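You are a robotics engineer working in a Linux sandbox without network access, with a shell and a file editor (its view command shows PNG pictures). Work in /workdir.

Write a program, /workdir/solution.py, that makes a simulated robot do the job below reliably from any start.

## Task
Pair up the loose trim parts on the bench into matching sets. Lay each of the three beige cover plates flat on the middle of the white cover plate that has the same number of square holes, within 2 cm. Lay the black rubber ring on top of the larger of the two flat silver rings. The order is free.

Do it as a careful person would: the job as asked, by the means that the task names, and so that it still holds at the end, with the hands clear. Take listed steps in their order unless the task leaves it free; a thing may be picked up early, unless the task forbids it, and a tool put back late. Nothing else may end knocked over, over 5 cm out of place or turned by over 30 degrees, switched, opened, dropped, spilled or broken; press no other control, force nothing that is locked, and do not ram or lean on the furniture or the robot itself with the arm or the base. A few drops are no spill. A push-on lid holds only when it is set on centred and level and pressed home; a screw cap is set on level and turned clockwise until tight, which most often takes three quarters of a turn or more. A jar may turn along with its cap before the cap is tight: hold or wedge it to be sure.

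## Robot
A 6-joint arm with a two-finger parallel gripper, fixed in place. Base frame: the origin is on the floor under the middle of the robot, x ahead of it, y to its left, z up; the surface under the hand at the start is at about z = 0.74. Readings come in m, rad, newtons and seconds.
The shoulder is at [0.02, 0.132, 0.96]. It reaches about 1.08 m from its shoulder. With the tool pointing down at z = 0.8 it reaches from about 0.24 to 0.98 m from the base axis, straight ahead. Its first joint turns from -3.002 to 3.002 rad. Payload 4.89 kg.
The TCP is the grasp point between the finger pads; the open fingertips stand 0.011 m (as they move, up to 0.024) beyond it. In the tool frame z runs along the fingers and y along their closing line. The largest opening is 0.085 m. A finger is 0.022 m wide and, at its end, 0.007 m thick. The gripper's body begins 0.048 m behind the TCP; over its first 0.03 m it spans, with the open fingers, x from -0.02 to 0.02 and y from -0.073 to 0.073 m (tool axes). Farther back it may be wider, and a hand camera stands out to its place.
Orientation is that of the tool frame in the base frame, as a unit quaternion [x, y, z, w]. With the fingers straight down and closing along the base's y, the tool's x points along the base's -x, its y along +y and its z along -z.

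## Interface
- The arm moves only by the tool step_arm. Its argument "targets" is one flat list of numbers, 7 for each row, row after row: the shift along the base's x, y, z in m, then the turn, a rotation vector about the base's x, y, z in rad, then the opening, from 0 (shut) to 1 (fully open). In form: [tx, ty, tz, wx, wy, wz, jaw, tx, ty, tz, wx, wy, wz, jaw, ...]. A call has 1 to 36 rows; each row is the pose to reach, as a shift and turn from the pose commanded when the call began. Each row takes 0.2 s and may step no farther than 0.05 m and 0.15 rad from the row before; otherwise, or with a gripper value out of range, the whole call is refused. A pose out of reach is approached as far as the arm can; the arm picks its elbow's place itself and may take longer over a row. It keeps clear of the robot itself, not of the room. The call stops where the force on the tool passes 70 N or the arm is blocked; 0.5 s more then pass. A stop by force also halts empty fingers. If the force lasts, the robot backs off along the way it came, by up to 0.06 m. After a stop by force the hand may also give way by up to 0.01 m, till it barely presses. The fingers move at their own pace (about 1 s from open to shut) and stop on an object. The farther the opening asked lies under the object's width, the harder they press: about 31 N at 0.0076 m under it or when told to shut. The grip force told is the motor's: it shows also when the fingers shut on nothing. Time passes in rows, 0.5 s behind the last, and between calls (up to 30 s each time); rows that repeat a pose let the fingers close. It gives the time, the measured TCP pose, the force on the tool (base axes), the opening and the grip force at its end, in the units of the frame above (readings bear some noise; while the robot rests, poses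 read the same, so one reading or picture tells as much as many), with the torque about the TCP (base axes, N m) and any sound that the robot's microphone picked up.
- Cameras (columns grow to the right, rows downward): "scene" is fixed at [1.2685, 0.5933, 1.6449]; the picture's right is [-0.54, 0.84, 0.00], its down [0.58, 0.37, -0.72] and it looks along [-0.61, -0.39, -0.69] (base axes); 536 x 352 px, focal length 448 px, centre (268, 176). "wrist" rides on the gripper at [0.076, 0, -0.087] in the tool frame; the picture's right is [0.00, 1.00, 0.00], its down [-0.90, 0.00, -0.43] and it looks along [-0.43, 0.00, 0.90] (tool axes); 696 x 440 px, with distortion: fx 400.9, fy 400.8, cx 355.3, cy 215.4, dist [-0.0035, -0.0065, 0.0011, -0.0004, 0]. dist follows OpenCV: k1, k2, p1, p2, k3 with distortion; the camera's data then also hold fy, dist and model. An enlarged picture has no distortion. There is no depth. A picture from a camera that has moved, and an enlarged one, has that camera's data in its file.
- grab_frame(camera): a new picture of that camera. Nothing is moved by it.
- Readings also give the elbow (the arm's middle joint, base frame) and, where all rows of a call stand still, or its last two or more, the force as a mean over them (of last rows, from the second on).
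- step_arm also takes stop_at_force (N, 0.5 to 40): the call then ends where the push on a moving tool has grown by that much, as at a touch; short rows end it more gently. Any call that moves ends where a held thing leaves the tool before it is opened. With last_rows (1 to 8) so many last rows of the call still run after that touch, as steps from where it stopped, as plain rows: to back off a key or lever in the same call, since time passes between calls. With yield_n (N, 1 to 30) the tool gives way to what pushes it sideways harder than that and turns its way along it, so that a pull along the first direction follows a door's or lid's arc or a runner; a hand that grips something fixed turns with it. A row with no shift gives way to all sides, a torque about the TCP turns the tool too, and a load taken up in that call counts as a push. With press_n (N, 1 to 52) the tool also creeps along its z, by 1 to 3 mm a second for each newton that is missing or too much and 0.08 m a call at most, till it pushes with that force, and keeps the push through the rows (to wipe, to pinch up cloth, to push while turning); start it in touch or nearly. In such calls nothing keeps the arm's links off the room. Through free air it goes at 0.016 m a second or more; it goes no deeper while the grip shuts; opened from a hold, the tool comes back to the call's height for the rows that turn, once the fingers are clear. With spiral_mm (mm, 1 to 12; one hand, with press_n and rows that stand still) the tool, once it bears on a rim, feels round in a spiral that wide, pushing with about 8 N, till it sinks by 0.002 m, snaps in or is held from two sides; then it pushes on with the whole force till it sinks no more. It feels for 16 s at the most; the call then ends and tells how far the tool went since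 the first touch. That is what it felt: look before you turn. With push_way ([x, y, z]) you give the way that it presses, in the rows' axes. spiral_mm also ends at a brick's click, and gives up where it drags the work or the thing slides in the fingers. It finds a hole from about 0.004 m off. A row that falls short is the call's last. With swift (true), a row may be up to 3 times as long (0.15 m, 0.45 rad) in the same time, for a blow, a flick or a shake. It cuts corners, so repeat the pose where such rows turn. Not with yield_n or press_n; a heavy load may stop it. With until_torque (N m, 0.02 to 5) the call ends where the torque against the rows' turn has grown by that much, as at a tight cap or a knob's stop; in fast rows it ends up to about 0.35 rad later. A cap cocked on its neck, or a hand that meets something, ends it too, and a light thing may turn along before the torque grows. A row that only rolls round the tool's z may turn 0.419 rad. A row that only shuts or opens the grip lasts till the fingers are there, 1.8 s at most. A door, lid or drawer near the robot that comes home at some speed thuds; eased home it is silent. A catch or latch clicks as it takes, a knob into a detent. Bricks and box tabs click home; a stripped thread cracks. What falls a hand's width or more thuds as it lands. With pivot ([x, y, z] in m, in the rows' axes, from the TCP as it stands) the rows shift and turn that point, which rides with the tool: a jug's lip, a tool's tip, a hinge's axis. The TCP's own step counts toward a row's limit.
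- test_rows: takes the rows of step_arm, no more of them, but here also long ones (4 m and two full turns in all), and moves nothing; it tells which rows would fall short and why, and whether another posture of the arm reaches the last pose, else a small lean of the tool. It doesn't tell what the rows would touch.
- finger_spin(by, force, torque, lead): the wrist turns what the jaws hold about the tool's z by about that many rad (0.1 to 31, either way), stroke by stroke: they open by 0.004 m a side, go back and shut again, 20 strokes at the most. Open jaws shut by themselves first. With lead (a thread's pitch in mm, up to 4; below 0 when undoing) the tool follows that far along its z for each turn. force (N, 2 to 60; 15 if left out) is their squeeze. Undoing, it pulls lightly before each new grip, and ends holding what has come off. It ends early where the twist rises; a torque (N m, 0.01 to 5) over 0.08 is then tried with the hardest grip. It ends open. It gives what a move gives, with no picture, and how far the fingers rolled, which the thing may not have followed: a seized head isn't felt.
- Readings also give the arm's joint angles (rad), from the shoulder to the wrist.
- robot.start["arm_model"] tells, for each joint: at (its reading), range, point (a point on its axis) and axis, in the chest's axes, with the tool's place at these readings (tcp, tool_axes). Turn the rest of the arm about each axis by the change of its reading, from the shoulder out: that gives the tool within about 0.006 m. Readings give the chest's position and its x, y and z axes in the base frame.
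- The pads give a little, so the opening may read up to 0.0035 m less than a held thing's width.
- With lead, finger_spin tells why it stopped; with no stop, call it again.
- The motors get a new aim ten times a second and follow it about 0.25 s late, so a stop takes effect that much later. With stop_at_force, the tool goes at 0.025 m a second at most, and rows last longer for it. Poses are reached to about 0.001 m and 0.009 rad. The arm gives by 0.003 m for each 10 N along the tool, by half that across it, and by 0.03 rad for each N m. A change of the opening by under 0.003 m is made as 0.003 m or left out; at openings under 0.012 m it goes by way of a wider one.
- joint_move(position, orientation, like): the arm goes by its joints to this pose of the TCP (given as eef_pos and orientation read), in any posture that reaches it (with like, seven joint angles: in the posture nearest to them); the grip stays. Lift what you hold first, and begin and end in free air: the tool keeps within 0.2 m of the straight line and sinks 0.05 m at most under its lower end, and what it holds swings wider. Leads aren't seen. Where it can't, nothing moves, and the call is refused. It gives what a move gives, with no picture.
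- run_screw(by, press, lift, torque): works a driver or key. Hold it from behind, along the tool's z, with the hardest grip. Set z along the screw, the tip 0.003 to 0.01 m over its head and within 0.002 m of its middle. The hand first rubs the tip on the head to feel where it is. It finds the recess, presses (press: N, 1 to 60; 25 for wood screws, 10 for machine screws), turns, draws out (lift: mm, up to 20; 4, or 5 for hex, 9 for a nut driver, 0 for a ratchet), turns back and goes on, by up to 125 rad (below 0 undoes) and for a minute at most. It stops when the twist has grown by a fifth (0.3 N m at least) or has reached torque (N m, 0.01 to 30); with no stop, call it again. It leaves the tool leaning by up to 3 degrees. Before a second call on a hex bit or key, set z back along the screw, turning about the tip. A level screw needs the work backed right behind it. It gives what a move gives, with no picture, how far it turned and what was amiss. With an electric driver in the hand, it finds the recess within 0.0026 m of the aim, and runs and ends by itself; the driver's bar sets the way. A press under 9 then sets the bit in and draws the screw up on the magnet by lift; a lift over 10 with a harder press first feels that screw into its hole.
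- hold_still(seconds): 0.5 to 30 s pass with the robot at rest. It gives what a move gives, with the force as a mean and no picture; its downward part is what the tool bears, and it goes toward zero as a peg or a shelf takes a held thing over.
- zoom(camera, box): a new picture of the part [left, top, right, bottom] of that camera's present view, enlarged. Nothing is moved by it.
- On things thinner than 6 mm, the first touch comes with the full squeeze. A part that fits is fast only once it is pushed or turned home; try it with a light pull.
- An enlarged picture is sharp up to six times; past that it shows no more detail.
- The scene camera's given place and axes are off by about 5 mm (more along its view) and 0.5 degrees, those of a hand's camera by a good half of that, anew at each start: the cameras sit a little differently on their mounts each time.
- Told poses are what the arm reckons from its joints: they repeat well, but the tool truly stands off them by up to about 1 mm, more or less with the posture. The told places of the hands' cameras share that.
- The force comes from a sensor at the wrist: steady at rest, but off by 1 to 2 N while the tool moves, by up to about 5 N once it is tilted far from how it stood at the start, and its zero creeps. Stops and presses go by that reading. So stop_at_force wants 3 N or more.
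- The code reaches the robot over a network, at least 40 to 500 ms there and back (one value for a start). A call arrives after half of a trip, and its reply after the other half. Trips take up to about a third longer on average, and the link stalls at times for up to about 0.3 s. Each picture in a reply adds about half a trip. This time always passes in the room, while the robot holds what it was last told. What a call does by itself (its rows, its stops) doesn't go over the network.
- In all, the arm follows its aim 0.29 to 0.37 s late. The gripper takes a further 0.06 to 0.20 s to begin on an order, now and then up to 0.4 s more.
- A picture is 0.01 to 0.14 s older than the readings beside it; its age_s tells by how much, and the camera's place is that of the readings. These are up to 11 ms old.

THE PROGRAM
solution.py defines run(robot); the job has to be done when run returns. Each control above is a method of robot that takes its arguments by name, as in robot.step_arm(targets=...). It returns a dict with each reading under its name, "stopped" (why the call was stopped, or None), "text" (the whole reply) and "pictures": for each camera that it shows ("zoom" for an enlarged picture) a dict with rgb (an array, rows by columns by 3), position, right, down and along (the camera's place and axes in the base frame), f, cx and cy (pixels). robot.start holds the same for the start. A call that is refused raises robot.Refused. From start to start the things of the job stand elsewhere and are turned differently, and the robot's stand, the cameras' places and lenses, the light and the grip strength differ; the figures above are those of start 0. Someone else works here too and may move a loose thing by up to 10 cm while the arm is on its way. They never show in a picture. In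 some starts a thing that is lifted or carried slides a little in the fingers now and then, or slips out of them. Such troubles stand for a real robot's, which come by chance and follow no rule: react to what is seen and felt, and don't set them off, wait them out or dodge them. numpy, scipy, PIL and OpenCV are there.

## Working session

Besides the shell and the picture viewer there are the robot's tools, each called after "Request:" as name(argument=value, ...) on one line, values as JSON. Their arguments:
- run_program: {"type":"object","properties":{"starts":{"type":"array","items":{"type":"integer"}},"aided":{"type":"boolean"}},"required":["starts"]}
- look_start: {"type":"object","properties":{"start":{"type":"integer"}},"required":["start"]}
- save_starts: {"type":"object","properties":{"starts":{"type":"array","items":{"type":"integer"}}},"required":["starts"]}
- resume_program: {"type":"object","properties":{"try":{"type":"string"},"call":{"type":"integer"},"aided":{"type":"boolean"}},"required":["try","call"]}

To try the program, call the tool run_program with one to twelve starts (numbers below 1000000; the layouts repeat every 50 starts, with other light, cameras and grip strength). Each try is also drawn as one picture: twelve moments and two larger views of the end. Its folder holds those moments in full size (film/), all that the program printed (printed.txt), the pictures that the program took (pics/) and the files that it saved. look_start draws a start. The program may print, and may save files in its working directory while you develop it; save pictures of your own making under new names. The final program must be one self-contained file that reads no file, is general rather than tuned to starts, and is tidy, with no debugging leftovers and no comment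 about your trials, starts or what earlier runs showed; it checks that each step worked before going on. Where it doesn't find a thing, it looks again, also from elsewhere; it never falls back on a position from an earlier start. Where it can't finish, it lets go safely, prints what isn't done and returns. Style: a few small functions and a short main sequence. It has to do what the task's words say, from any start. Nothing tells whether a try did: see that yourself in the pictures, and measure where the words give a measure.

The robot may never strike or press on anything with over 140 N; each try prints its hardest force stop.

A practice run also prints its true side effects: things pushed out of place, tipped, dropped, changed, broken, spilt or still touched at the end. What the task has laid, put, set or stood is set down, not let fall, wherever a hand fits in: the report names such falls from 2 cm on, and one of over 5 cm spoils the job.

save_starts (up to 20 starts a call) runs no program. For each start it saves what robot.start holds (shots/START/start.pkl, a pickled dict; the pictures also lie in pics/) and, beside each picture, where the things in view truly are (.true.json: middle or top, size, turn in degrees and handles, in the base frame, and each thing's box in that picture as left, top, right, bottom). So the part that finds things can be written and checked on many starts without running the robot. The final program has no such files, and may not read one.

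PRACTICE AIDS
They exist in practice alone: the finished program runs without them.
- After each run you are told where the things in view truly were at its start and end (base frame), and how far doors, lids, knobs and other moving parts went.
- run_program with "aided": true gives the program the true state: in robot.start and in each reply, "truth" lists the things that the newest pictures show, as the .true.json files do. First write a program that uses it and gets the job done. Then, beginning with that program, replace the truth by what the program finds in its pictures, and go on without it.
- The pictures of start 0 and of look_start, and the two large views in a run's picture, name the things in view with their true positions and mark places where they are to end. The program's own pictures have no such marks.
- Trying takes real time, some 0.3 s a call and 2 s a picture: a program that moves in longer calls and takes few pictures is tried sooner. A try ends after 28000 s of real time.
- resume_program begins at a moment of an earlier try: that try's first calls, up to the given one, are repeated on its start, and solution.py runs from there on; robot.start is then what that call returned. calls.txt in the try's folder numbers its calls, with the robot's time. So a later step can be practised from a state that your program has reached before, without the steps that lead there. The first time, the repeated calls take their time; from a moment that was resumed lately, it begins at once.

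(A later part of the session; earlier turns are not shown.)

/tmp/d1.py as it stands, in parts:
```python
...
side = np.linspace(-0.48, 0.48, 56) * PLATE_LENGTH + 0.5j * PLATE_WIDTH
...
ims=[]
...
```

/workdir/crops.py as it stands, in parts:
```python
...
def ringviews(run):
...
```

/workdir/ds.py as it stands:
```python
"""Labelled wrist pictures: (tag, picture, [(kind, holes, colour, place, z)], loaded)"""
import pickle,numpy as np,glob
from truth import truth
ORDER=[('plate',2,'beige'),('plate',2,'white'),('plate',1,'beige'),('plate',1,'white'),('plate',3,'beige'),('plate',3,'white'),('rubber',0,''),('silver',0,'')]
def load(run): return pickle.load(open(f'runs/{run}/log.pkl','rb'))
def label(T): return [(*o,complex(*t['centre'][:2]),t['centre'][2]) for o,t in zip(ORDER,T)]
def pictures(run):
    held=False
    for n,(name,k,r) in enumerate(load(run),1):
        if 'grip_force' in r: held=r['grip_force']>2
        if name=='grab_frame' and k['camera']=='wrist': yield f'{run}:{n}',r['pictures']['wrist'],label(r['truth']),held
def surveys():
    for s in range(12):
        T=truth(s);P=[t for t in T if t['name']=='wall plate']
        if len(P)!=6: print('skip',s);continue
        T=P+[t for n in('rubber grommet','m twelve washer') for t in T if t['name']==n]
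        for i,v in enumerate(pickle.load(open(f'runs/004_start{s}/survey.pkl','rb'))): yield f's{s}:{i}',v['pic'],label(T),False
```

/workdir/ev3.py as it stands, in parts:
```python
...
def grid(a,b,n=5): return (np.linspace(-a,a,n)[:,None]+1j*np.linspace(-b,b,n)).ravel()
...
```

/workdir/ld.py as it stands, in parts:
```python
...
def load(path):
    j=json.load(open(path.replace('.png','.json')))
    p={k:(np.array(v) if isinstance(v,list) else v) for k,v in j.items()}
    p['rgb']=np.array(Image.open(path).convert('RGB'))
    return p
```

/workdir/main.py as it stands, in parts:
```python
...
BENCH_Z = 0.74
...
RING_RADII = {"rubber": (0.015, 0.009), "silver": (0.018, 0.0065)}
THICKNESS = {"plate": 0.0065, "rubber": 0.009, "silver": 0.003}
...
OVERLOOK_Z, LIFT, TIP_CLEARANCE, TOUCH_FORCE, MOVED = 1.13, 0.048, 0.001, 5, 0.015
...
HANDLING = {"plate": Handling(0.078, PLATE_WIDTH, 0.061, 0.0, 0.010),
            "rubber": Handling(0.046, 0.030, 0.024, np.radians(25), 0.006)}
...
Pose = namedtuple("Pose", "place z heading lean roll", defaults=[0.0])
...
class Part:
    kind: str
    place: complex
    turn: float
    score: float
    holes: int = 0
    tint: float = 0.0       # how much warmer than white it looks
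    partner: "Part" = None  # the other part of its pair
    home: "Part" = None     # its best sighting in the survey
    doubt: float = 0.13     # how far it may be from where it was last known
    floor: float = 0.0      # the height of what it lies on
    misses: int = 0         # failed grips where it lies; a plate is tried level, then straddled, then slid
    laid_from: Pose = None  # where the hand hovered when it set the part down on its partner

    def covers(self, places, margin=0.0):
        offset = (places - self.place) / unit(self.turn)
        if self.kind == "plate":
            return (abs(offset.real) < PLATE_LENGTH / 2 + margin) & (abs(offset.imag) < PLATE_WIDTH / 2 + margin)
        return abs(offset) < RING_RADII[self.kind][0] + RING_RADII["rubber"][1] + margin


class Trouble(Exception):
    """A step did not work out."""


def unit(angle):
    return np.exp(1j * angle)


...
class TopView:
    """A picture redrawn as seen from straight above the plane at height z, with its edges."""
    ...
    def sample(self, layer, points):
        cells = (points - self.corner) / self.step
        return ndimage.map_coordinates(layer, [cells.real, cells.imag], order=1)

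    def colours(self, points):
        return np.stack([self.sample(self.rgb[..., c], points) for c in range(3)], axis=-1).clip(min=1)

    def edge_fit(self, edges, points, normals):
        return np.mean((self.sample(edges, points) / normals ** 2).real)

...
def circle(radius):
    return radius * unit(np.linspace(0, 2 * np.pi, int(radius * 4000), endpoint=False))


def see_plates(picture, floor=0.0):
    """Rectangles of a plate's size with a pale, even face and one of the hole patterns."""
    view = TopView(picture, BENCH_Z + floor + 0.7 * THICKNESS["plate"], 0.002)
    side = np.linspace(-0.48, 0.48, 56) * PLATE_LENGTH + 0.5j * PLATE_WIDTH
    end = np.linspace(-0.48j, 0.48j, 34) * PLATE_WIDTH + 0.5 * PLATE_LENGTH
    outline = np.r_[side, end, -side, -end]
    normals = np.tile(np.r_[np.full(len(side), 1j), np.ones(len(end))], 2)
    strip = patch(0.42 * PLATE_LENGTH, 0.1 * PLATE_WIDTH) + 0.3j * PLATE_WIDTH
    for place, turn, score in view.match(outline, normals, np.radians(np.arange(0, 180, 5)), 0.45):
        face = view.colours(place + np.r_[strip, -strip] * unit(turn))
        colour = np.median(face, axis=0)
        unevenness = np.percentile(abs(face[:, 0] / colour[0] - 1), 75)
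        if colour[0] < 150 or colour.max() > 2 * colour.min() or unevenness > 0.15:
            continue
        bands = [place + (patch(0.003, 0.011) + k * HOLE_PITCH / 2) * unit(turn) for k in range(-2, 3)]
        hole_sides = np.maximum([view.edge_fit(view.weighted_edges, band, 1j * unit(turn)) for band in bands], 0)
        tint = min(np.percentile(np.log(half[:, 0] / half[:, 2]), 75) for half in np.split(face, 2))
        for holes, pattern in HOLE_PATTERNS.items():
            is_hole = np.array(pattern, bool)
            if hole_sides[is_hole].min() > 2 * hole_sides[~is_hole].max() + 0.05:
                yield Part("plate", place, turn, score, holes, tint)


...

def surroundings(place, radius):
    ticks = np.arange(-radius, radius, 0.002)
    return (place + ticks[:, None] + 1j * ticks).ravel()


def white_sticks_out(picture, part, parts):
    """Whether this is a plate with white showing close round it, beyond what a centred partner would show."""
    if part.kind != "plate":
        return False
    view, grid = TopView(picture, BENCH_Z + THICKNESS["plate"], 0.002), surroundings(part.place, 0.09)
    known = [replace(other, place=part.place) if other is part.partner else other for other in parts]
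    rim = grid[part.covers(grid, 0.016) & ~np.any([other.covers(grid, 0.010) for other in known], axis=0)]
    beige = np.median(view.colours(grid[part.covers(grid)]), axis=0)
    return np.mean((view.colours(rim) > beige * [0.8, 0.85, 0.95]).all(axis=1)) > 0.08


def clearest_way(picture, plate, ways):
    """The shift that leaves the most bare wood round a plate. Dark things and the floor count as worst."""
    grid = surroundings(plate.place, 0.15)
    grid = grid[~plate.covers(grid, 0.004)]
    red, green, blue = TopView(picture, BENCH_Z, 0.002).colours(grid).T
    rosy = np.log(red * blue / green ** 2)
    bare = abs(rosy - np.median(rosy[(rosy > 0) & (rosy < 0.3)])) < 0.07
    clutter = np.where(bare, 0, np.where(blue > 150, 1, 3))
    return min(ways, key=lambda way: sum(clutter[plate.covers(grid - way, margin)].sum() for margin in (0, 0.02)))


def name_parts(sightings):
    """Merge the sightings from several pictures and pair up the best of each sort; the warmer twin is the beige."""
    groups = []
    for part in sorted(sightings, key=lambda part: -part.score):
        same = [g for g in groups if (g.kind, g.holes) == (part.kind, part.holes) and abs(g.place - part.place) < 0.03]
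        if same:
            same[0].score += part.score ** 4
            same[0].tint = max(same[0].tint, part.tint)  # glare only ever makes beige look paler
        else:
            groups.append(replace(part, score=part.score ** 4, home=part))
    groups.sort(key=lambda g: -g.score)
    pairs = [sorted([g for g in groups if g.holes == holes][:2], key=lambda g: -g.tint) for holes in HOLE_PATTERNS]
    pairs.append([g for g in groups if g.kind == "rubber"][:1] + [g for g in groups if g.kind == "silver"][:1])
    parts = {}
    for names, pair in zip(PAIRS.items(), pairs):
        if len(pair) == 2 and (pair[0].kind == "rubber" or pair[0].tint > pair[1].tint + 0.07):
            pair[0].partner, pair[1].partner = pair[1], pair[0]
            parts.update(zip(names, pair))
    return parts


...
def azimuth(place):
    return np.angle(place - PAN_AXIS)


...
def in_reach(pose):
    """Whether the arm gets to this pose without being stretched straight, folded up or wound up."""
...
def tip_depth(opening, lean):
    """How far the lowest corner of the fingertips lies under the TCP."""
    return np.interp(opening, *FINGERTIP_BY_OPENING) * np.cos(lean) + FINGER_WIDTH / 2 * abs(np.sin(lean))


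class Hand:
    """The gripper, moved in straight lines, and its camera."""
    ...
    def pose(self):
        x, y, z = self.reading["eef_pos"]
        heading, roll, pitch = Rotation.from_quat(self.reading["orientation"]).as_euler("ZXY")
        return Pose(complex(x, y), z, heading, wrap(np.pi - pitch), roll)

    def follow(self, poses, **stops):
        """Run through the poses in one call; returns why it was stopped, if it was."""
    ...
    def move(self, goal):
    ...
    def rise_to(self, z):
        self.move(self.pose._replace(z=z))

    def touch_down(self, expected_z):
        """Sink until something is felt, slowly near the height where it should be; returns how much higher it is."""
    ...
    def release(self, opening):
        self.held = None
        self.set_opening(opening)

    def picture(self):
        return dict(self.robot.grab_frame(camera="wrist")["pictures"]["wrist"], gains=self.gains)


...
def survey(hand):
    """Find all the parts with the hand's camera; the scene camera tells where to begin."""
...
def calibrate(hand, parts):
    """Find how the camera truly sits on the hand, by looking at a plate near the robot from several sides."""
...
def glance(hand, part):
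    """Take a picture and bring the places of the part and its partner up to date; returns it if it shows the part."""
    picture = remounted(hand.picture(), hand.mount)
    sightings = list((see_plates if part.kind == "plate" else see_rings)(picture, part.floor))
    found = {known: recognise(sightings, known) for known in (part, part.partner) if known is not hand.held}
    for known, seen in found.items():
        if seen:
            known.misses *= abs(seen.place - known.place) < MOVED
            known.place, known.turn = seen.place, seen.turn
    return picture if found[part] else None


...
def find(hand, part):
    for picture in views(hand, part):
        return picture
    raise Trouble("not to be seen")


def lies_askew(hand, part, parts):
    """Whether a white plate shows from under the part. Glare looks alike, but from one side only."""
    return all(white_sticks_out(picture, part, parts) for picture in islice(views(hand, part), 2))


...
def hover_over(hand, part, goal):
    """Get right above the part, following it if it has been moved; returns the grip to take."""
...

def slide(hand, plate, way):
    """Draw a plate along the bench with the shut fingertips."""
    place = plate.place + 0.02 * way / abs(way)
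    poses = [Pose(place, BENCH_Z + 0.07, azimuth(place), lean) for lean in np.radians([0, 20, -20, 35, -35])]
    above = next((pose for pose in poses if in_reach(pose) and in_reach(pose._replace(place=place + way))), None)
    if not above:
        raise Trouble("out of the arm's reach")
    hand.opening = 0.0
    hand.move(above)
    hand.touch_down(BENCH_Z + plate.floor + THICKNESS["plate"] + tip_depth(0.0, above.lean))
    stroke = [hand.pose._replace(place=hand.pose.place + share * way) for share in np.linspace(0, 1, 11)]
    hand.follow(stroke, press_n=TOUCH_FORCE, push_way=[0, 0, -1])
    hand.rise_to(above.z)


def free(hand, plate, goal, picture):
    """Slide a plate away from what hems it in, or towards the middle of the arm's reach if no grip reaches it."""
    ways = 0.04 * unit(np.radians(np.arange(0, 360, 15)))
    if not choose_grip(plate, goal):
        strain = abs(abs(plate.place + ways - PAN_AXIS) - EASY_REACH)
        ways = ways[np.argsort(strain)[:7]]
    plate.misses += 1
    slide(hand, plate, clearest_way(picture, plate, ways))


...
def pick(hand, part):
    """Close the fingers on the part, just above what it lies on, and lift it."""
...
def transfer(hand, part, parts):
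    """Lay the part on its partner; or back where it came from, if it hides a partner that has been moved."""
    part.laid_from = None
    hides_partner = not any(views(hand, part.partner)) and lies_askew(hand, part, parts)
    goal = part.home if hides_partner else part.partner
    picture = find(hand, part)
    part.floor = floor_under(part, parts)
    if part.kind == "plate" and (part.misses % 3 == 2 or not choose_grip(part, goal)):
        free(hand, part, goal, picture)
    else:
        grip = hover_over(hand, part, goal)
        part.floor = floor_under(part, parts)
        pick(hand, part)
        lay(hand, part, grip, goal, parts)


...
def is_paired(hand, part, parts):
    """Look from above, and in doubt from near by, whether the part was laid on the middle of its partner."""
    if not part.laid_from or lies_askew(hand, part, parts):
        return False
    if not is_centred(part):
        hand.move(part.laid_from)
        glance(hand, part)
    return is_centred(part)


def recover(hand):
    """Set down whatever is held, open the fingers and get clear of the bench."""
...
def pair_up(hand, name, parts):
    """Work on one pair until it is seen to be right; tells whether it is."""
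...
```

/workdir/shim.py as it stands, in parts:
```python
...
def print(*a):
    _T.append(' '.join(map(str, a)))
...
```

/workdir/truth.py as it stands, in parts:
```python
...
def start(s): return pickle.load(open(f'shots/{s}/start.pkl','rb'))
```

View /tmp/a.png

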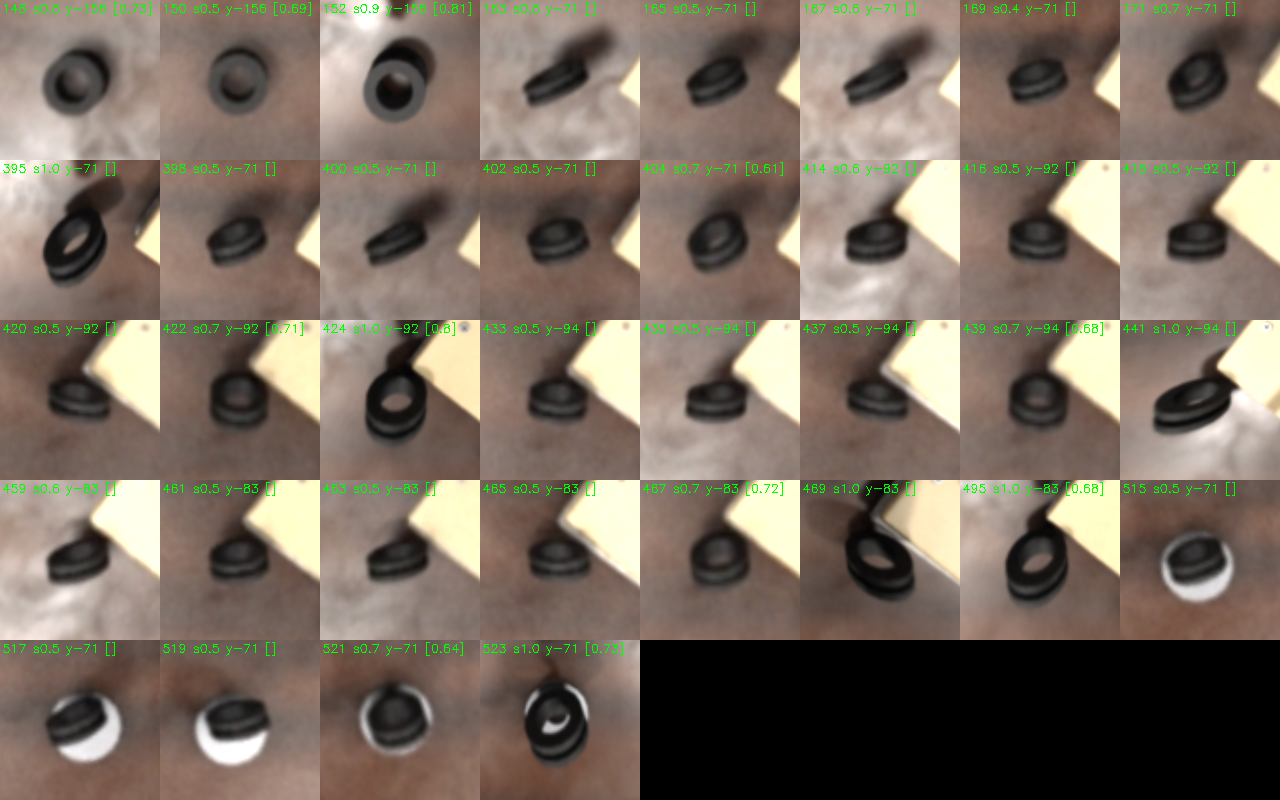

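```bash
cd /workdir && cp main.py main_v8.py && python - <<'E'
s=open('main.py').read()
def rep(a,b):
    global s
    assert s.count(a)==1,a
    s=s.replace(a,b)
rep("return np.mean((self.sample(edges, points) / normals ** 2).real)","return np.mean((self.sample(edges, points) / normals ** 2).real, axis=-1)")
rep('''    holes: int = 0
''','''    holes: int = 0
''')
rep('''    partner: "Part" = None ''','''    upright: bool = False   # the rubber ring may come to stand on its edge; its turn is then that of its axis
    partner: "Part" = None ''')
rep('''def surroundings(place, radius):
    ticks = np.arange(-radius, radius, 0.002)
    return (place + ticks[:, None] + 1j * ticks).ravel()


''','')
rep('''def see_plates(''','''def surroundings(place, radius, step=0.002):
    ticks = np.arange(-radius, radius, step)
    return (place + ticks[:, None] + 1j * ticks).ravel()


def see_plates(''')
rep('''def white_sticks_out(''','''def silhouette(x, y, axis):
    """Points and normals of the rubber ring's outline, given how its own three axes show in a top view."""
    rim = circle(RING_RADII["rubber"][0])
    points, normals = rim.real * x + rim.imag * y, 1j * unit(np.angle(rim.real * y - rim.imag * x))
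    face = np.sign((points / normals).real * (axis / normals).real)
    return points + face * axis * THICKNESS["rubber"] / 2, normals


def see_upright_rings(picture):
    """Lone black spots with the outline of a ring on its edge rather than that of a lying one."""
    z, turns = BENCH_Z + RING_RADII["rubber"][0], np.radians(np.arange(0, 180, 10))
    view = TopView(picture, z, 0.001)
    red = np.log(view.rgb[..., 0])
    darkness = cv2.GaussianBlur(red, (0, 0), 20) - cv2.GaussianBlur(red, (0, 0), 6)
    for i, j in np.argwhere((darkness > 0.1) & (darkness == ndimage.maximum_filter(darkness, 30))):
        places = surroundings(view.corner + (i + 1j * j) * view.step, 0.008, view.step)
        slant = (places.mean() - complex(*picture["position"][:2])) / (picture["position"][2] - z)
        shapes = [silhouette(1, 1j, slant)] + [silhouette(1j * unit(turn), slant, unit(turn)) for turn in turns]
        fits = np.array([view.edge_fit(view.edges, places[:, None] + points, normals) for points, normals in shapes])
        shape, at = np.unravel_index(fits.argmax(), fits.shape)
        body, around = (view.colours(places[at] + spread * shapes[shape][0]) for spread in (0.75, 1.5))
        body, around = np.median(body, axis=0), np.percentile(around, 15, axis=0)
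        DEBUG.append((places[at], shape, fits.max(), fits[0].max(), body, around, abs(slant), darkness[i, j]))
        if shape and fits.max() > 0.6 and body.max() < 1.3 * body.min() and body[0] < 0.85 * around[0]:
            yield Part("rubber", places[at], turns[shape - 1], fits.max(), upright=True)


def white_sticks_out(''')
s=s.replace('class Trouble(','DEBUG = []\nclass Trouble(')
open('main.py','w').write(s)
E
cat > ev14.py <<'E'
import glob,sys,os,time
os.environ['OMP_NUM_THREADS']='1'
import main
from crops import *
from multiprocessing import Pool
cv2.setNumThreads(1)
def job(run):
    out=[];seen=set()
    for n,p,pl,t,g in ringviews(run):
        key=(round(pl.real,2),round(pl.imag,2),t['yaw']//5,*np.round(p['position']/.03))
        if key in seen: continue
        seen.add(key);main.DEBUG.clear();t0=time.time();list(see_upright_rings(p))
        out.append((run,n,pl,t,float(p['position'][2]),list(main.DEBUG),time.time()-t0))
    return out
R=[d[5:] for p in sys.argv[1:] for d in sorted(glob.glob(f'runs/{p}_start*'))]
with Pool(2) as P: O=sum(P.map(job,R,1),[])
pickle.dump(O,open('/tmp/up.pkl','wb'))
E
cat > ev15.py <<'E'
import pickle,numpy as np
np.set_printoptions(precision=2,suppress=True,linewidth=200)
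O=pickle.load(open('/tmp/up.pkl','rb'));print(len(O),'views; time',np.mean([o[6] for o in O]))
F=[];fl=0
for run,n,pl,t,z,D,_ in O:
    up=45<t['tilt']<135
    near=[d for d in D if abs(d[0]-pl)<.02]
    if up:
        if not near: print(run,n,'no candidate');continue
        d=max(near,key=lambda d:d[2]);print(n,f'err {abs(d[0]-pl)*1000:.0f} yaw {(d[1]-1)*10 if d[1] else None}/{(t["yaw"]+90)%180:.0f} fit {d[2]:.2f} flat {d[3]:.2f} grey {d[4].max()/d[4].min():.2f} shade {d[4][0]/d[5][0]:.2f} s {d[6]:.1f} dk {d[7]:.2f}')
    for d in D:
        if d[1] and not(up and abs(d[0]-pl)<.02) and d[2]>.5 and d[4].max()<1.3*d[4].min() and d[4][0]<.95*d[5][0] and abs(d[0]-pl)<.45: F.append((round(d[2],2),run,n,round(abs(d[0]-pl),3),round(d[3],2),round(float(d[4][0]/d[5][0]),2),round(d[6],1),round(z,1),round(float(d[7]),2)))
print(len(F),'false: fit run n dist flat shade slant camz dark')
for f in sorted(F,reverse=True)[:25]: print(*f)
E
time python ev14.py 023 024 025 012 && python ev15.py
```

```text
237 views; time 2.8179372252291266
163 err 3 yaw 20/19 fit 0.88 flat 0.31 grey 1.10 shade 0.71 s 0.6 dk 0.72
165 err 3 yaw 20/19 fit 0.90 flat 0.42 grey 1.11 shade 0.66 s 0.5 dk 0.59
167 err 2 yaw 20/19 fit 0.88 flat 0.31 grey 1.06 shade 0.72 s 0.5 dk 0.70
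169 err 2 yaw 20/19 fit 0.88 flat 0.48 grey 1.06 shade 0.62 s 0.4 dk 0.49
171 err 2 yaw 20/19 fit 0.91 flat 0.56 grey 1.08 shade 0.58 s 0.7 dk 0.55
395 err 5 yaw 20/19 fit 0.88 flat 0.66 grey 1.04 shade 0.37 s 1.1 dk 0.62
398 err 2 yaw 20/19 fit 0.92 flat 0.49 grey 1.08 shade 0.65 s 0.4 dk 0.55
400 err 3 yaw 20/19 fit 0.86 flat 0.31 grey 1.06 shade 0.73 s 0.5 dk 0.66
402 err 1 yaw 20/19 fit 0.89 flat 0.57 grey 1.09 shade 0.57 s 0.5 dk 0.51
404 err 2 yaw 20/19 fit 0.91 flat 0.61 grey 1.07 shade 0.58 s 0.7 dk 0.52
414 err 1 yaw 0/178 fit 0.89 flat 0.55 grey 1.08 shade 0.31 s 0.6 dk 0.77
416 err 1 yaw 0/178 fit 0.88 flat 0.50 grey 1.09 shade 0.46 s 0.5 dk 0.60
418 err 2 yaw 0/178 fit 0.89 flat 0.47 grey 1.10 shade 0.37 s 0.5 dk 0.69
420 err 0 yaw 0/178 fit 0.86 flat 0.51 grey 1.09 shade 0.47 s 0.5 dk 0.56
422 err 1 yaw 0/178 fit 0.81 flat 0.61 grey 1.14 shade 0.46 s 0.7 dk 0.53
424 err 4 yaw None/178 fit 0.85 flat 0.85 grey 1.03 shade 0.35 s 1.1 dk 0.58
433 err 1 yaw 0/176 fit 0.87 flat 0.45 grey 1.07 shade 0.45 s 0.5 dk 0.59
435 err 2 yaw 0/176 fit 0.90 flat 0.52 grey 1.06 shade 0.34 s 0.5 dk 0.72
437 err 1 yaw 0/176 fit 0.83 flat 0.45 grey 1.11 shade 0.49 s 0.5 dk 0.56
439 err 1 yaw 0/176 fit 0.88 flat 0.62 grey 1.08 shade 0.49 s 0.7 dk 0.54
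441 err 4 yaw 170/176 fit 0.92 flat 0.48 grey 1.10 shade 0.31 s 1.1 dk 0.75
459 err 1 yaw 10/7 fit 0.86 flat 0.66 grey 1.12 shade 0.31 s 0.6 dk 0.78
461 err 1 yaw 10/7 fit 0.85 flat 0.57 grey 1.07 shade 0.46 s 0.5 dk 0.60
463 err 2 yaw 10/7 fit 0.82 flat 0.61 grey 1.13 shade 0.36 s 0.5 dk 0.72
465 err 1 yaw 10/7 fit 0.84 flat 0.54 grey 1.08 shade 0.49 s 0.5 dk 0.57
467 err 0 yaw 10/7 fit 0.88 flat 0.68 grey 1.08 shade 0.45 s 0.7 dk 0.57
469 err 3 yaw 10/7 fit 0.84 flat 0.76 grey 1.05 shade 0.40 s 1.1 dk 0.67
495 err 4 yaw 10/7 fit 0.87 flat 0.74 grey 1.03 shade 0.37 s 1.1 dk 0.60
515 err 2 yaw 20/19 fit 0.91 flat 0.76 grey 1.06 shade 0.60 s 0.4 dk 0.50
517 err 4 yaw 20/19 fit 0.77 flat 0.54 grey 1.04 shade 0.57 s 0.5 dk 0.52
519 err 1 yaw 20/19 fit 0.88 flat 0.58 grey 1.04 shade 0.62 s 0.5 dk 0.55
521 err 5 yaw 20/19 fit 0.74 flat 0.71 grey 1.04 shade 0.81 s 0.7 dk 0.50
523 err 4 yaw 30/19 fit 0.72 flat 0.61 grey 1.06 shade 0.69 s 0.8 dk 0.52
841 false: fit run n dist flat shade slant camz dark
0.92 025_start406 114 0.384 0.08 0.78 1.2 1.2 0.17
0.92 025_start406 114 0.357 0.08 0.77 1.1 1.2 0.16
0.92 023_start106 283 0.338 0.07 0.79 1.1 1.2 0.16
0.91 025_start406 97 0.385 0.1 0.79 1.2 1.2 0.14
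0.91 025_start208 152 0.01 0.9 0.67 1.0 0.9 0.7
0.91 025_start203 192 0.01 0.9 0.63 1.0 1.2 0.51
0.91 023_start29 184 0.013 0.91 0.58 1.0 0.9 0.67
0.91 023_start106 283 0.376 0.09 0.79 1.2 1.2 0.17
0.9 025_start406 114 0.404 0.13 0.81 1.2 1.2 0.17
0.9 025_start406 97 0.303 0.1 0.82 1.0 1.2 0.13
0.9 025_start208 521 0.279 0.09 0.85 1.1 1.2 0.18
0.9 025_start106 135 0.335 0.11 0.81 1.0 1.2 0.16
0.9 025_start106 127 0.394 0.09 0.82 1.2 1.2 0.18
0.9 024_start209 93 0.374 0.12 0.93 1.2 1.2 0.19
0.9 023_start656 125 0.372 0.07 0.8 1.2 1.2 0.15
0.9 023_start106 227 0.402 0.13 0.81 1.2 1.2 0.15
0.89 025_start406 97 0.346 0.09 0.8 1.1 1.2 0.14
0.89 023_start318 204 0.326 0.1 0.63 1.0 1.2 0.48
0.89 023_start29 167 0.013 0.89 0.59 1.0 0.9 0.66
0.89 023_start106 244 0.363 0.11 0.8 1.1 1.2 0.17
0.88 025_start211 89 0.322 0.24 0.85 1.0 1.2 0.43
0.88 025_start207 182 0.307 0.08 0.91 1.2 1.2 0.18
0.88 023_start106 227 0.323 0.15 0.88 1.0 1.2 0.13
0.88 012_start123 94 0.011 0.88 0.62 1.0 0.9 0.66
0.88 012_start111 102 0.318 0.05 0.92 1.0 1.2 0.49
real	5m40.167s
user	10m31.352s
sys	0m6.871s
```

```bash
cd /workdir && cat > ev16.py <<'E'
import pickle,numpy as np
from crops import *
O=pickle.load(open('/tmp/up.pkl','rb'))
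F=[];flat=[]
for run,n,pl,t,z,D,_ in O:
    up=45<t['tilt']<135
    for d in D:
        if not up and abs(d[0]-pl)<.015 and d[6]<.8: flat.append((float(d[7]),int(d[1]>0),float(d[2]-d[3])))
        if d[1] and not(up and abs(d[0]-pl)<.02) and d[2]>.6 and d[4].max()<1.3*d[4].min() and d[4][0]<.85*d[5][0] and d[6]<.8 and d[7]>.2: F.append((round(d[2],2),run,n,round(abs(d[0]-pl),3),round(d[3],2),round(float(d[4][0]/d[5][0]),2),round(d[6],1),round(z,1),round(float(d[7]),2),d[0]))
flat=np.array(flat);print('flat rings',len(flat),'dark p0/5/50',np.percentile(flat[:,0],[0,5,50]).round(2),'called upright',flat[:,1].sum(),np.sort(flat[:,2])[-5:].round(2))
print(len(F),'false: fit run n dist flat shade slant camz dark')
F=sorted(F,key=lambda f:-f[0])[:24];ims=[]
for f in F[:14]: print(*f[:-1])
for run in sorted({f[1] for f in F}):
    for n,p,pl,t,g in ringviews(run):
        for f in F:
            if f[1:3]==(run,n):
                v=TopView(p,.755,.001);tt=np.arange(-.06,.06,.00075)[:160];grid=f[-1]+tt[:,None]+1j*tt
                im=np.uint8(np.clip((v.colours(grid.ravel()).reshape(160,160,3)-20)*1.3,0,255)).copy()
                cv2.putText(im,f'{f[0]} d{f[3]} k{f[8]}',(2,12),0,.4,(0,255,0));ims.append(im)
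while len(ims)%8: ims.append(ims[0]*0)
Image.fromarray(np.vstack([np.hstack(ims[i:i+8]) for i in range(0,len(ims),8)])).save('/tmp/a.png')
E
python ev16.py
```

```text
flat rings 130 dark p0/5/50 [0.3  0.38 0.46] called upright 1.0 [0.   0.   0.   0.   0.01]
27 false: fit run n dist flat shade slant camz dark
0.87 023_start230 220 0.286 0.21 0.63 0.6 1.2 0.57
0.86 023_start230 202 0.453 0.26 0.55 0.6 1.2 0.61
0.86 023_start230 220 0.345 0.11 0.68 0.6 1.2 0.47
0.86 023_start230 222 0.349 0.21 0.71 0.5 1.2 0.49
0.83 023_start230 202 0.36 0.16 0.57 0.6 1.2 0.53
0.77 012_start109 114 0.338 0.22 0.52 0.5 1.2 0.6
0.76 023_start230 222 0.278 0.12 0.72 0.7 1.2 0.35
0.7 024_start209 93 0.341 0.29 0.59 0.5 1.2 0.62
0.69 023_start656 125 0.168 0.28 0.6 0.5 1.2 0.71
0.68 024_start209 93 0.287 0.33 0.49 0.6 1.2 0.74
0.68 025_start406 95 0.307 0.31 0.67 0.5 1.2 0.6
0.68 012_start109 114 0.292 0.28 0.47 0.6 1.2 0.69
0.67 024_start220 126 0.204 0.36 0.61 0.7 1.2 0.61
0.66 024_start220 113 0.203 0.35 0.67 0.7 1.2 0.61
```

View /tmp/a.png

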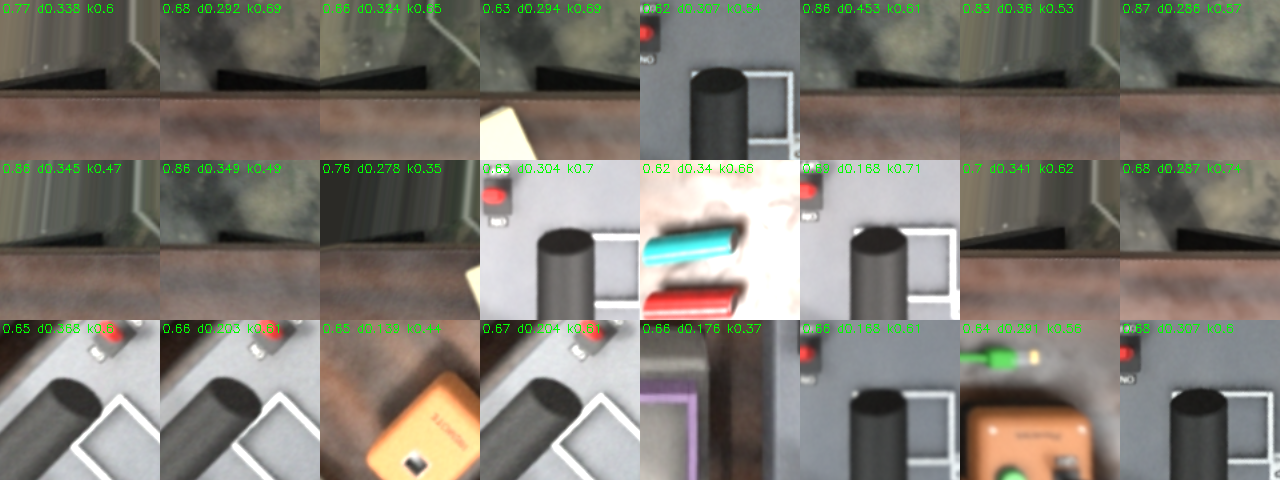

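```bash
cd /workdir && python - <<'E'
s=open('main.py').read()
def rep(a,b):
    global s
    assert s.count(a)==1,a
    s=s.replace(a,b)
a=s.index("    for i, j in np.argwhere((darkness > 0.1)");b=s.index("def white_sticks_out(")
s=s[:a]+'''    for i, j in np.argwhere((darkness > 0.25) & (darkness == ndimage.maximum_filter(darkness, 30))):
        spot = view.corner + (i + 1j * j) * view.step
        slant = (spot - complex(*picture["position"][:2])) / (picture["position"][2] - z)
        if abs(slant) > 0.8:  # from so far aside a lying ring looks the same
            continue
        places = surroundings(spot, 0.008, view.step)
        shapes = [silhouette(1, 1j, slant)] + [silhouette(1j * unit(turn), slant, unit(turn)) for turn in turns]
        fits = np.array([view.edge_fit(view.edges, places[:, None] + points, normals) for points, normals in shapes])
        shape, at = np.unravel_index(fits.argmax(), fits.shape)
        body = np.median(view.colours(places[at] + 0.75 * shapes[shape][0]), axis=0)
        around = np.percentile(view.colours(places[at] + circle(0.025)), 3, axis=0)
        DEBUG.append((places[at], shape, fits.max(), fits[0].max(), body, around, abs(slant), darkness[i, j]))
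        black = body.max() < 1.3 * body.min() and body[0] < 0.85 * around[0]
        if black and fits.max() > max(0.72, fits[0].max() + 0.05):
            yield Part("rubber", places[at], turns[shape - 1], fits.max(), upright=True)


'''+s[b:]
open('main.py','w').write(s)
E
time python ev14.py 023 024 025 012 010 && python ev15.py | head -28 | cut -d' ' -f1,6,7,8,9,12,13 | paste - - - && python ev16.py
```

```text
311	163 fit 0.88 flat 0.31 shade 0.73	165 fit 0.90 flat 0.42 shade 0.67
167 fit 0.88 flat 0.31 shade 0.73	169 fit 0.88 flat 0.48 shade 0.58	171 fit 0.91 flat 0.56 shade 0.64
025_start208	398 fit 0.92 flat 0.49 shade 0.66	400 fit 0.87 flat 0.31 shade 0.73
402 fit 0.89 flat 0.57 shade 0.55	404 fit 0.91 flat 0.61 shade 0.65	414 fit 0.89 flat 0.55 shade 0.41
416 fit 0.88 flat 0.50 shade 0.63	418 fit 0.89 flat 0.47 shade 0.48	420 fit 0.86 flat 0.51 shade 0.67
422 fit 0.80 flat 0.61 shade 0.61	025_start208	433 fit 0.87 flat 0.45 shade 0.60
435 fit 0.90 flat 0.52 shade 0.41	437 fit 0.83 flat 0.45 shade 0.66	439 fit 0.88 flat 0.62 shade 0.66
025_start208	459 fit 0.86 flat 0.66 shade 0.32	461 fit 0.85 flat 0.57 shade 0.49
463 fit 0.82 flat 0.61 shade 0.36	465 fit 0.84 flat 0.54 shade 0.52	467 fit 0.88 flat 0.68 shade 0.50
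025_start208		
flat rings 169 dark p0/5/50 [0.3  0.37 0.46] called upright 1.0 [0.   0.   0.   0.   0.01]
14 false: fit run n dist flat shade slant camz dark
0.87 023_start230 220 0.286 0.21 0.85 0.6 1.2 0.57
0.86 023_start230 222 0.349 0.21 0.71 0.5 1.2 0.49
0.86 010_start69 96 0.641 0.24 0.82 0.5 1.2 0.49
0.86 010_start69 115 0.244 0.24 0.81 0.5 1.2 0.48
0.86 010_start80 154 0.448 0.24 0.83 0.6 1.2 0.56
0.86 010_start80 172 0.347 0.18 0.72 0.6 1.2 0.54
0.76 023_start230 222 0.278 0.12 0.76 0.7 1.2 0.35
0.69 023_start656 125 0.168 0.28 0.68 0.5 1.2 0.71
0.68 025_start406 95 0.307 0.31 0.79 0.5 1.2 0.6
0.67 024_start220 126 0.204 0.36 0.83 0.7 1.2 0.61
0.66 024_start356 108 0.168 0.31 0.75 0.5 1.2 0.61
0.65 024_start220 89 0.368 0.37 0.84 0.7 1.2 0.6
0.63 023_start656 106 0.304 0.32 0.69 0.5 1.2 0.7
0.62 025_start406 114 0.168 0.32 0.79 0.5 1.2 0.58
real	1m3.337s
user	1m45.760s
sys	0m7.956s
```

```bash
cd /workdir && python - <<'E'
s=open('main.py').read()
def rep(a,b):
    global s
    assert s.count(a)==1,a
    s=s.replace(a,b)
rep('''    z, turns = BENCH_Z + RING_RADII["rubber"][0], np.radians(np.arange(0, 180, 10))
''','''    z = BENCH_Z + RING_RADII["rubber"][0]
''')
rep('''        if abs(slant) > 0.8:  # from so far aside a lying ring looks the same
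            continue
        places = surroundings(spot, 0.008, view.step)
        shapes = [silhouette(1, 1j, slant)] + [silhouette(1j * unit(turn), slant, unit(turn)) for turn in turns]
''','''        if abs(slant) > 0.8:  # from so far aside a lying ring looks the same
            continue
        # Seen edge on, it could be any dark streak; that case is left to another view.
        axes = [axis for axis in unit(np.radians(np.arange(0, 180, 10))) if abs((slant / axis).real) > 0.2]
        shapes = [silhouette(1, 1j, slant)] + [silhouette(1j * axis, slant, axis) for axis in axes]
        places = surroundings(spot, 0.008, view.step)
''')
rep("turns[shape - 1], fits.max(), upright","np.angle(axes[shape - 1]), fits.max(), upright")
open('main.py','w').write(s)
E
time python ev14.py 023 024 025 012 010 && python ev15.py | head -34 | cut -d' ' -f1,6,7,8,9,12,13 | paste - - - && python ev16.py
```

```text
311	163 fit 0.88 flat 0.31 shade 0.73	165 fit 0.90 flat 0.42 shade 0.67
167 fit 0.88 flat 0.31 shade 0.73	169 fit 0.88 flat 0.48 shade 0.58	171 fit 0.91 flat 0.56 shade 0.64
025_start208	398 fit 0.92 flat 0.49 shade 0.66	400 fit 0.87 flat 0.31 shade 0.73
402 fit 0.89 flat 0.57 shade 0.55	404 fit 0.91 flat 0.61 shade 0.65	414 fit 0.89 flat 0.55 shade 0.41
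416 fit 0.88 flat 0.50 shade 0.63	418 fit 0.89 flat 0.47 shade 0.48	420 fit 0.86 flat 0.51 shade 0.67
422 fit 0.80 flat 0.61 shade 0.61	025_start208	433 fit 0.87 flat 0.45 shade 0.60
435 fit 0.90 flat 0.52 shade 0.41	437 fit 0.83 flat 0.45 shade 0.66	439 fit 0.88 flat 0.62 shade 0.66
025_start208	459 fit 0.86 flat 0.66 shade 0.32	461 fit 0.85 flat 0.57 shade 0.49
463 fit 0.82 flat 0.61 shade 0.36	465 fit 0.84 flat 0.54 shade 0.52	467 fit 0.88 flat 0.68 shade 0.50
025_start208	025_start208	515 fit 0.91 flat 0.76 shade 0.57
517 fit 0.77 flat 0.54 shade 0.56	519 fit 0.88 flat 0.58 shade 0.63	521 fit 0.74 flat 0.71 shade 0.78
025_start208		
flat rings 169 dark p0/5/50 [0.3  0.37 0.46] called upright 1.0 [0.   0.   0.   0.   0.01]
8 false: fit run n dist flat shade slant camz dark
0.75 023_start230 202 0.453 0.26 0.8 0.6 1.2 0.61
0.69 023_start656 125 0.168 0.28 0.68 0.5 1.2 0.71
0.68 025_start406 95 0.307 0.31 0.79 0.5 1.2 0.6
0.67 024_start220 126 0.204 0.36 0.83 0.7 1.2 0.61
0.66 024_start356 108 0.168 0.31 0.75 0.5 1.2 0.61
0.65 024_start220 89 0.368 0.37 0.84 0.7 1.2 0.6
0.63 023_start656 106 0.304 0.32 0.69 0.5 1.2 0.7
0.62 025_start406 114 0.168 0.32 0.79 0.5 1.2 0.58
real	0m49.933s
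user	1m28.410s
sys	0m6.806s
```

```bash
cd /workdir && python - <<'E'
s=open('main.py').read()
def rep(a,b):
    global s
    assert s.count(a)==1,a
    s=s.replace(a,b)
rep("DEBUG = []\n","")
rep("        DEBUG.append((places[at], shape, fits.max(), fits[0].max(), body, around, abs(slant), darkness[i, j]))\n","")
rep("max(0.72, fits[0].max() + 0.05)","max(0.75, fits[0].max() + 0.05)")
rep('''    found = {known: recognise''','''    if part.kind == "rubber":
        sightings += see_upright_rings(picture)
    found = {known: recognise''')
rep("known.place, known.turn = seen.place, seen.turn","known.place, known.turn, known.upright = seen.place, seen.turn, seen.upright")
a=s.index("def slide(");b=s.index("def free(")
s=s[:a]+'''def point_at(hand, place, way):
    """Hold the shut fingertips above this place, leaning if a stroke this way needs it; returns the pose."""
    heading = azimuth(place)
    for lean in np.radians([0, 20, -20, 35, -35]):
        above = Pose(place - tip_depth(0.0, 0.0) * np.sin(lean) * unit(heading), BENCH_Z + 0.07, heading, lean)
        if in_reach(above) and in_reach(above._replace(place=above.place + way)):
            hand.opening = 0.0
            hand.move(above)
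            return above
    raise Trouble("out of the arm's reach")


def slide(hand, plate, way):
    """Draw a plate along the bench with the fingertips."""
    above = point_at(hand, plate.place + 0.02 * way / abs(way), way)
    hand.touch_down(BENCH_Z + plate.floor + THICKNESS["plate"] + tip_depth(0.0, above.lean))
    stroke = [hand.pose._replace(place=hand.pose.place + share * way) for share in np.linspace(0, 1, 11)]
    hand.follow(stroke, press_n=TOUCH_FORCE, push_way=[0, 0, -1])
    hand.rise_to(above.z)


def topple(hand, ring, picture):
    """Nudge over a ring that stands on its edge, towards its clearer side."""
    way = clearest_way(picture, ring, np.array([0.028, -0.028]) * unit(ring.turn))
    above = point_at(hand, ring.place - way, way)
    low = above._replace(z=BENCH_Z + ring.floor + 0.018 + tip_depth(0.0, above.lean))
    hand.follow([low, low._replace(place=low.place + 1.2 * way)], stop_at_force=TOUCH_FORCE)
    hand.rise_to(above.z)


'''+s[b:]
rep('''    if part.kind == "plate" and (part.misses % 3 == 2 or''','''    if part.upright:
        topple(hand, part, picture)
    elif part.kind == "plate" and (part.misses % 3 == 2 or''')
rep("    if not part.laid_from or lies_askew(hand, part, parts):","    if not part.laid_from or lies_askew(hand, part, parts) or part.upright:")
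rep('"""The shift that leaves the most bare wood round a plate.','"""The shift that leaves the most bare wood round a part.')
a=s.index("def clearest_way(");b=s.index("def name_parts(")
s=s[:a]+s[a:b].replace("plate","part")+s[b:]
open('main.py','w').write(s)
E
awk 'length>120' main.py
cat >> shim.py <<'E'
_tp = topple
def topple(hand, p, pic):
    print('topple', round(np.degrees(p.turn))); _tp(hand, p, pic)
E
cat > shim3.py <<'E'

# ---- practice: stand the ring on its edge first, then do only the ring
def _run(robot):
    hand = Hand(robot); parts = survey(hand); calibrate(hand, parts.values()); ring = parts['rubber ring']
    rng = np.random.default_rng(int(abs(robot.start['eef_pos'][0]) * 1e4))
    HANDLING['rubber'] = HANDLING['rubber']._replace(lean=np.radians(40))
    for _ in range(4):
        try:
            find(hand, ring); hover_over(hand, ring, ring); pick(hand, ring)
            heading = rng.uniform(-1.3, 1.3); place = (rng.uniform(.55, .62) + .06) + 0j
            others = [p for p in parts.values() if p is not ring]
            place = min((q for q in surroundings(np.mean([p.place for p in others]), .2, .01) if abs(q.real - np.mean([p.place.real for p in others])) < .04 and not any(p.covers(q, .05) for p in others)), key=lambda q: abs(q - ring.place))
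            hand.move(Pose(place, 0.84, heading, np.radians(40))); hand.move(Pose(place, 0.84, heading, np.radians(-50)))
            hand.touch_down(0.772); hand.release(0.046); hand.rise_to(0.83); ring.place = place
            break
        except Trouble as t:
            print('setup', t); recover(hand)
    HANDLING['rubber'] = HANDLING['rubber']._replace(lean=np.radians(25))
    print('stood', hand.reading['truth'][6]['tilt'], hand.reading['truth'][6]['yaw'])
    print('paired', pair_up(hand, 'rubber ring', parts))
E
cat main.py shim.py shim3.py > solution.py; python -c "import solution"
```

```text
(no output)
```

Request:
run_program(starts=[230,318,323,305,322], aided=true)

```text
start 230: the program ran to its end; ended at 211 s after 109 calls; force stops 0; side effects: none; picture: runs/026_start230/film.png
truly, at the start (base frame, m): wall plate middle [0.822, -0.37, 0.743], turned 0.0 degrees; wall plate middle [0.657, 0.004, 0.743], turned 114.0 degrees; wall plate middle [0.791, -0.044, 0.743], turned 10.0 degrees; wall plate middle [0.727, 0.707, 0.743], turned -110.0 degrees; wall plate middle [0.714, 0.223, 0.743], turned -10.0 degrees; wall plate middle [0.927, -0.078, 0.743], turned -18.0 degrees; rubber grommet middle [0.885, 0.03, 0.745], turned 161.0 degrees; m twelve washer middle [0.752, 0.134, 0.741], turned -169.0 degrees; lithium cell middle [0.918, -0.27, 0.749], turned -83.0 degrees; m six washer middle [0.89, 0.124, 0.741], turned -90.0 degrees; lithium cell middle [0.962, -0.27, 0.749], turned -88.0 degrees
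truly, at the end (base frame, m): wall plate middle [0.822, -0.37, 0.743], turned 0.0 degrees; wall plate middle [0.657, 0.004, 0.743], turned 114.0 degrees; wall plate middle [0.791, -0.044, 0.743], turned 10.0 degrees; wall plate middle [0.727, 0.707, 0.743], turned -110.0 degrees; wall plate middle [0.714, 0.223, 0.743], turned -10.0 degrees; wall plate middle [0.927, -0.078, 0.743], turned -18.0 degrees; rubber grommet middle [0.75, 0.135, 0.748], turned -127.0 degrees; m twelve washer middle [0.752, 0.134, 0.741], turned -169.0 degrees
truly, parts that move: insert press handle slides from 0 (shut) to 62 (open) mm: -0 at the start, -0 to -0 on the way, -0 at the end; insert press power switch turns from -24 (shut) to 24 (open) degrees: -24 at the start, -24 to -24 on the way, -24 at the end

start 318: the program ran to its end; ended at 146 s after 71 calls; force stops 0; side effects: none; picture: runs/026_start318/film.png
truly, at the start (base frame, m): wall plate middle [0.683, -0.439, 0.743], turned 0.0 degrees; wall plate middle [0.732, 0.059, 0.743], turned 126.0 degrees; wall plate middle [0.913, -0.05, 0.743], turned 10.0 degrees; wall plate middle [0.732, 0.532, 0.743], turned 73.0 degrees; wall plate middle [0.76, 0.212, 0.743], turned -10.0 degrees; wall plate middle [0.966, -0.196, 0.743], turned -28.0 degrees; rubber grommet middle [0.91, 0.056, 0.745], turned 12.0 degrees; m twelve washer middle [0.914, 0.114, 0.741], turned -151.0 degrees
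truly, at the end (base frame, m): wall plate middle [0.683, -0.439, 0.743], turned 0.0 degrees; wall plate middle [0.732, 0.059, 0.743], turned 126.0 degrees; wall plate middle [0.913, -0.05, 0.743], turned 10.0 degrees; wall plate middle [0.732, 0.532, 0.743], turned 73.0 degrees; wall plate middle [0.76, 0.212, 0.743], turned -10.0 degrees; wall plate middle [0.966, -0.196, 0.743], turned -28.0 degrees; rubber grommet middle [0.913, 0.113, 0.748], turned -163.0 degrees; m twelve washer middle [0.914, 0.114, 0.741], turned -151.0 degrees
truly, parts that move: insert press handle slides from 0 (shut) to 62 (open) mm: -0 at the start, -0 to -0 on the way, -0 at the end; insert press power switch turns from -24 (shut) to 24 (open) degrees: -24 at the start, -24 to -24 on the way, -24 at the end

start 323: the program ran to its end; ended at 158 s after 71 calls; force stops 0; side effects: none; picture: runs/026_start323/film.png
truly, at the start (base frame, m): wall plate middle [0.75, -0.355, 0.743], turned 0.0 degrees; wall plate middle [0.707, 0.184, 0.743], turned 43.0 degrees; wall plate middle [0.834, 0.01, 0.743], turned 10.0 degrees; wall plate middle [0.627, 0.701, 0.743], turned 119.0 degrees; wall plate middle [0.735, 0.427, 0.743], turned -10.0 degrees; wall plate middle [0.658, -0.136, 0.743], turned 175.0 degrees; rubber grommet middle [0.796, -0.23, 0.745], turned 135.0 degrees; m twelve washer middle [0.798, 0.114, 0.741], turned -97.0 degrees; white test lead middle [0.851, 0.474, 0.743]
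truly, at the end (base frame, m): wall plate middle [0.75, -0.355, 0.743], turned 0.0 degrees; wall plate middle [0.707, 0.184, 0.743], turned 43.0 degrees; wall plate middle [0.834, 0.01, 0.743], turned 10.0 degrees; wall plate middle [0.627, 0.701, 0.743], turned 119.0 degrees; wall plate middle [0.735, 0.427, 0.743], turned -10.0 degrees; wall plate middle [0.658, -0.136, 0.743], turned 175.0 degrees; rubber grommet middle [0.797, 0.114, 0.748], turned 152.0 degrees; m twelve washer middle [0.798, 0.114, 0.741], turned -97.0 degrees; m six washer middle [0.84, 0.124, 0.741], turned -90.0 degrees
truly, parts that move: insert press handle slides from 0 (shut) to 62 (open) mm: -0 at the start, -0 to -0 on the way, -0 at the end; insert press power switch turns from -24 (shut) to 24 (open) degrees: -24 at the start, -24 to -24 on the way, -24 at the end

start 305: the program crashed; ended at 79 s after 37 calls; force stops 0; side effects: grommet is still touched; picture: runs/026_start305/film.png
truly, at the start (base frame, m): wall plate middle [0.839, -0.504, 0.743], turned 0.0 degrees; wall plate middle [0.67, 0.007, 0.743], turned -169.0 degrees; wall plate middle [0.743, -0.13, 0.743], turned 10.0 degrees; wall plate middle [0.699, 0.423, 0.743], turned 58.0 degrees; wall plate middle [0.815, 0.06, 0.743], turned -10.0 degrees; wall plate middle [0.696, -0.328, 0.743], turned -55.0 degrees; rubber grommet middle [0.923, 0.029, 0.744], turned -175.0 degrees; m twelve washer middle [0.668, 0.164, 0.741], turned 68.0 degrees
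truly, at the end (base frame, m): wall plate middle [0.839, -0.504, 0.743], turned 0.0 degrees; wall plate middle [0.67, 0.007, 0.743], turned -169.0 degrees; wall plate middle [0.743, -0.13, 0.743], turned 10.0 degrees; wall plate middle [0.699, 0.423, 0.743], turned 58.0 degrees; wall plate middle [0.815, 0.06, 0.743], turned -10.0 degrees; wall plate middle [0.696, -0.328, 0.743], turned -55.0 degrees; rubber grommet middle [0.923, 0.028, 0.792], turned -176.0 degrees; m twelve washer middle [0.668, 0.164, 0.741], turned 68.0 degrees; m six washer middle [0.89, -0.063, 0.741], turned -90.0 degrees; insert press power switch middle [1.084, 0.072, 0.795], turned to -24.0 degrees (shut -24.0, open 24.0); insert press middle [1.16, 0.14, 0.885], turned -90.0 degrees; pack charger middle [1.18, -0.09, 0.77], turned -90.0 degrees; insert press handle middle [1.153, 0.14, 0.957], slid to -0.0 (shut 0.0, open 0.062); lithium cell middle [0.918, -0.27, 0.749], turned -83.0 degrees; lithium cell middle [0.962, -0.27, 0.749], turned -88.0 degrees; lithium cell middle [1.006, -0.27, 0.749], turned -93.0 degrees
truly, parts that move: insert press handle slides from 0 (shut) to 62 (open) mm: -0 at the start, -0 to -0 on the way, -0 at the end; insert press power switch turns from -24 (shut) to 24 (open) degrees: -24 at the start, -24 to -24 on the way, -24 at the end
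Traceback (most recent call last):
  File "solution.py", line 820, in run
    try: _run(spy)
         ~~~~^^^^^
  File "solution.py", line 837, in _run
    place = min((q for q in surroundings(np.mean([p.place for p in others]), .2, .01) if abs(q.real - np.mean([p.place.real for p in others])) < .04 and not any(p.covers(q, .05) for p in others)), key=lambda q: abs(q - ring.place))
ValueError: min() iterable argument is empty

start 322: the program ran to its end; ended at 156 s after 73 calls; force stops 0; side effects: none; picture: runs/026_start322/film.png
truly, at the start (base frame, m): wall plate middle [0.593, -0.447, 0.743], turned 0.0 degrees; wall plate middle [0.622, 0.301, 0.743], turned -64.0 degrees; wall plate middle [0.597, -0.069, 0.743], turned 10.0 degrees; wall plate middle [0.689, 0.462, 0.743], turned 66.0 degrees; wall plate middle [0.758, 0.331, 0.743], turned -10.0 degrees; wall plate middle [0.71, -0.286, 0.743], turned 12.0 degrees; rubber grommet middle [0.897, -0.035, 0.745], turned 50.0 degrees; m twelve washer middle [0.607, 0.196, 0.741], turned -23.0 degrees; m six washer middle [0.84, 0.064, 0.741], turned -90.0 degrees; lithium cell middle [0.868, -0.27, 0.749], turned -83.0 degrees
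truly, at the end (base frame, m): wall plate middle [0.593, -0.447, 0.743], turned 0.0 degrees; wall plate middle [0.622, 0.301, 0.743], turned -64.0 degrees; wall plate middle [0.597, -0.069, 0.743], turned 10.0 degrees; wall plate middle [0.689, 0.462, 0.743], turned 66.0 degrees; wall plate middle [0.758, 0.331, 0.743], turned -10.0 degrees; wall plate middle [0.71, -0.286, 0.743], turned 12.0 degrees; rubber grommet middle [0.605, 0.195, 0.748], turned 99.0 degrees; m twelve washer middle [0.607, 0.196, 0.741], turned -24.0 degrees
truly, parts that move: insert press power switch turns from -24 (shut) to 24 (open) degrees: -24 at the start, -24 to -24 on the way, -24 at the end; insert press handle slides from 0 (shut) to 62 (open) mm: -0 at the start, -0 to -0 on the way, -0 at the end; white lead first plug latch tab turns from 0 (shut) to 7 (open) degrees: -0 at the start, -0 to -0 on the way, -0 at the end
```

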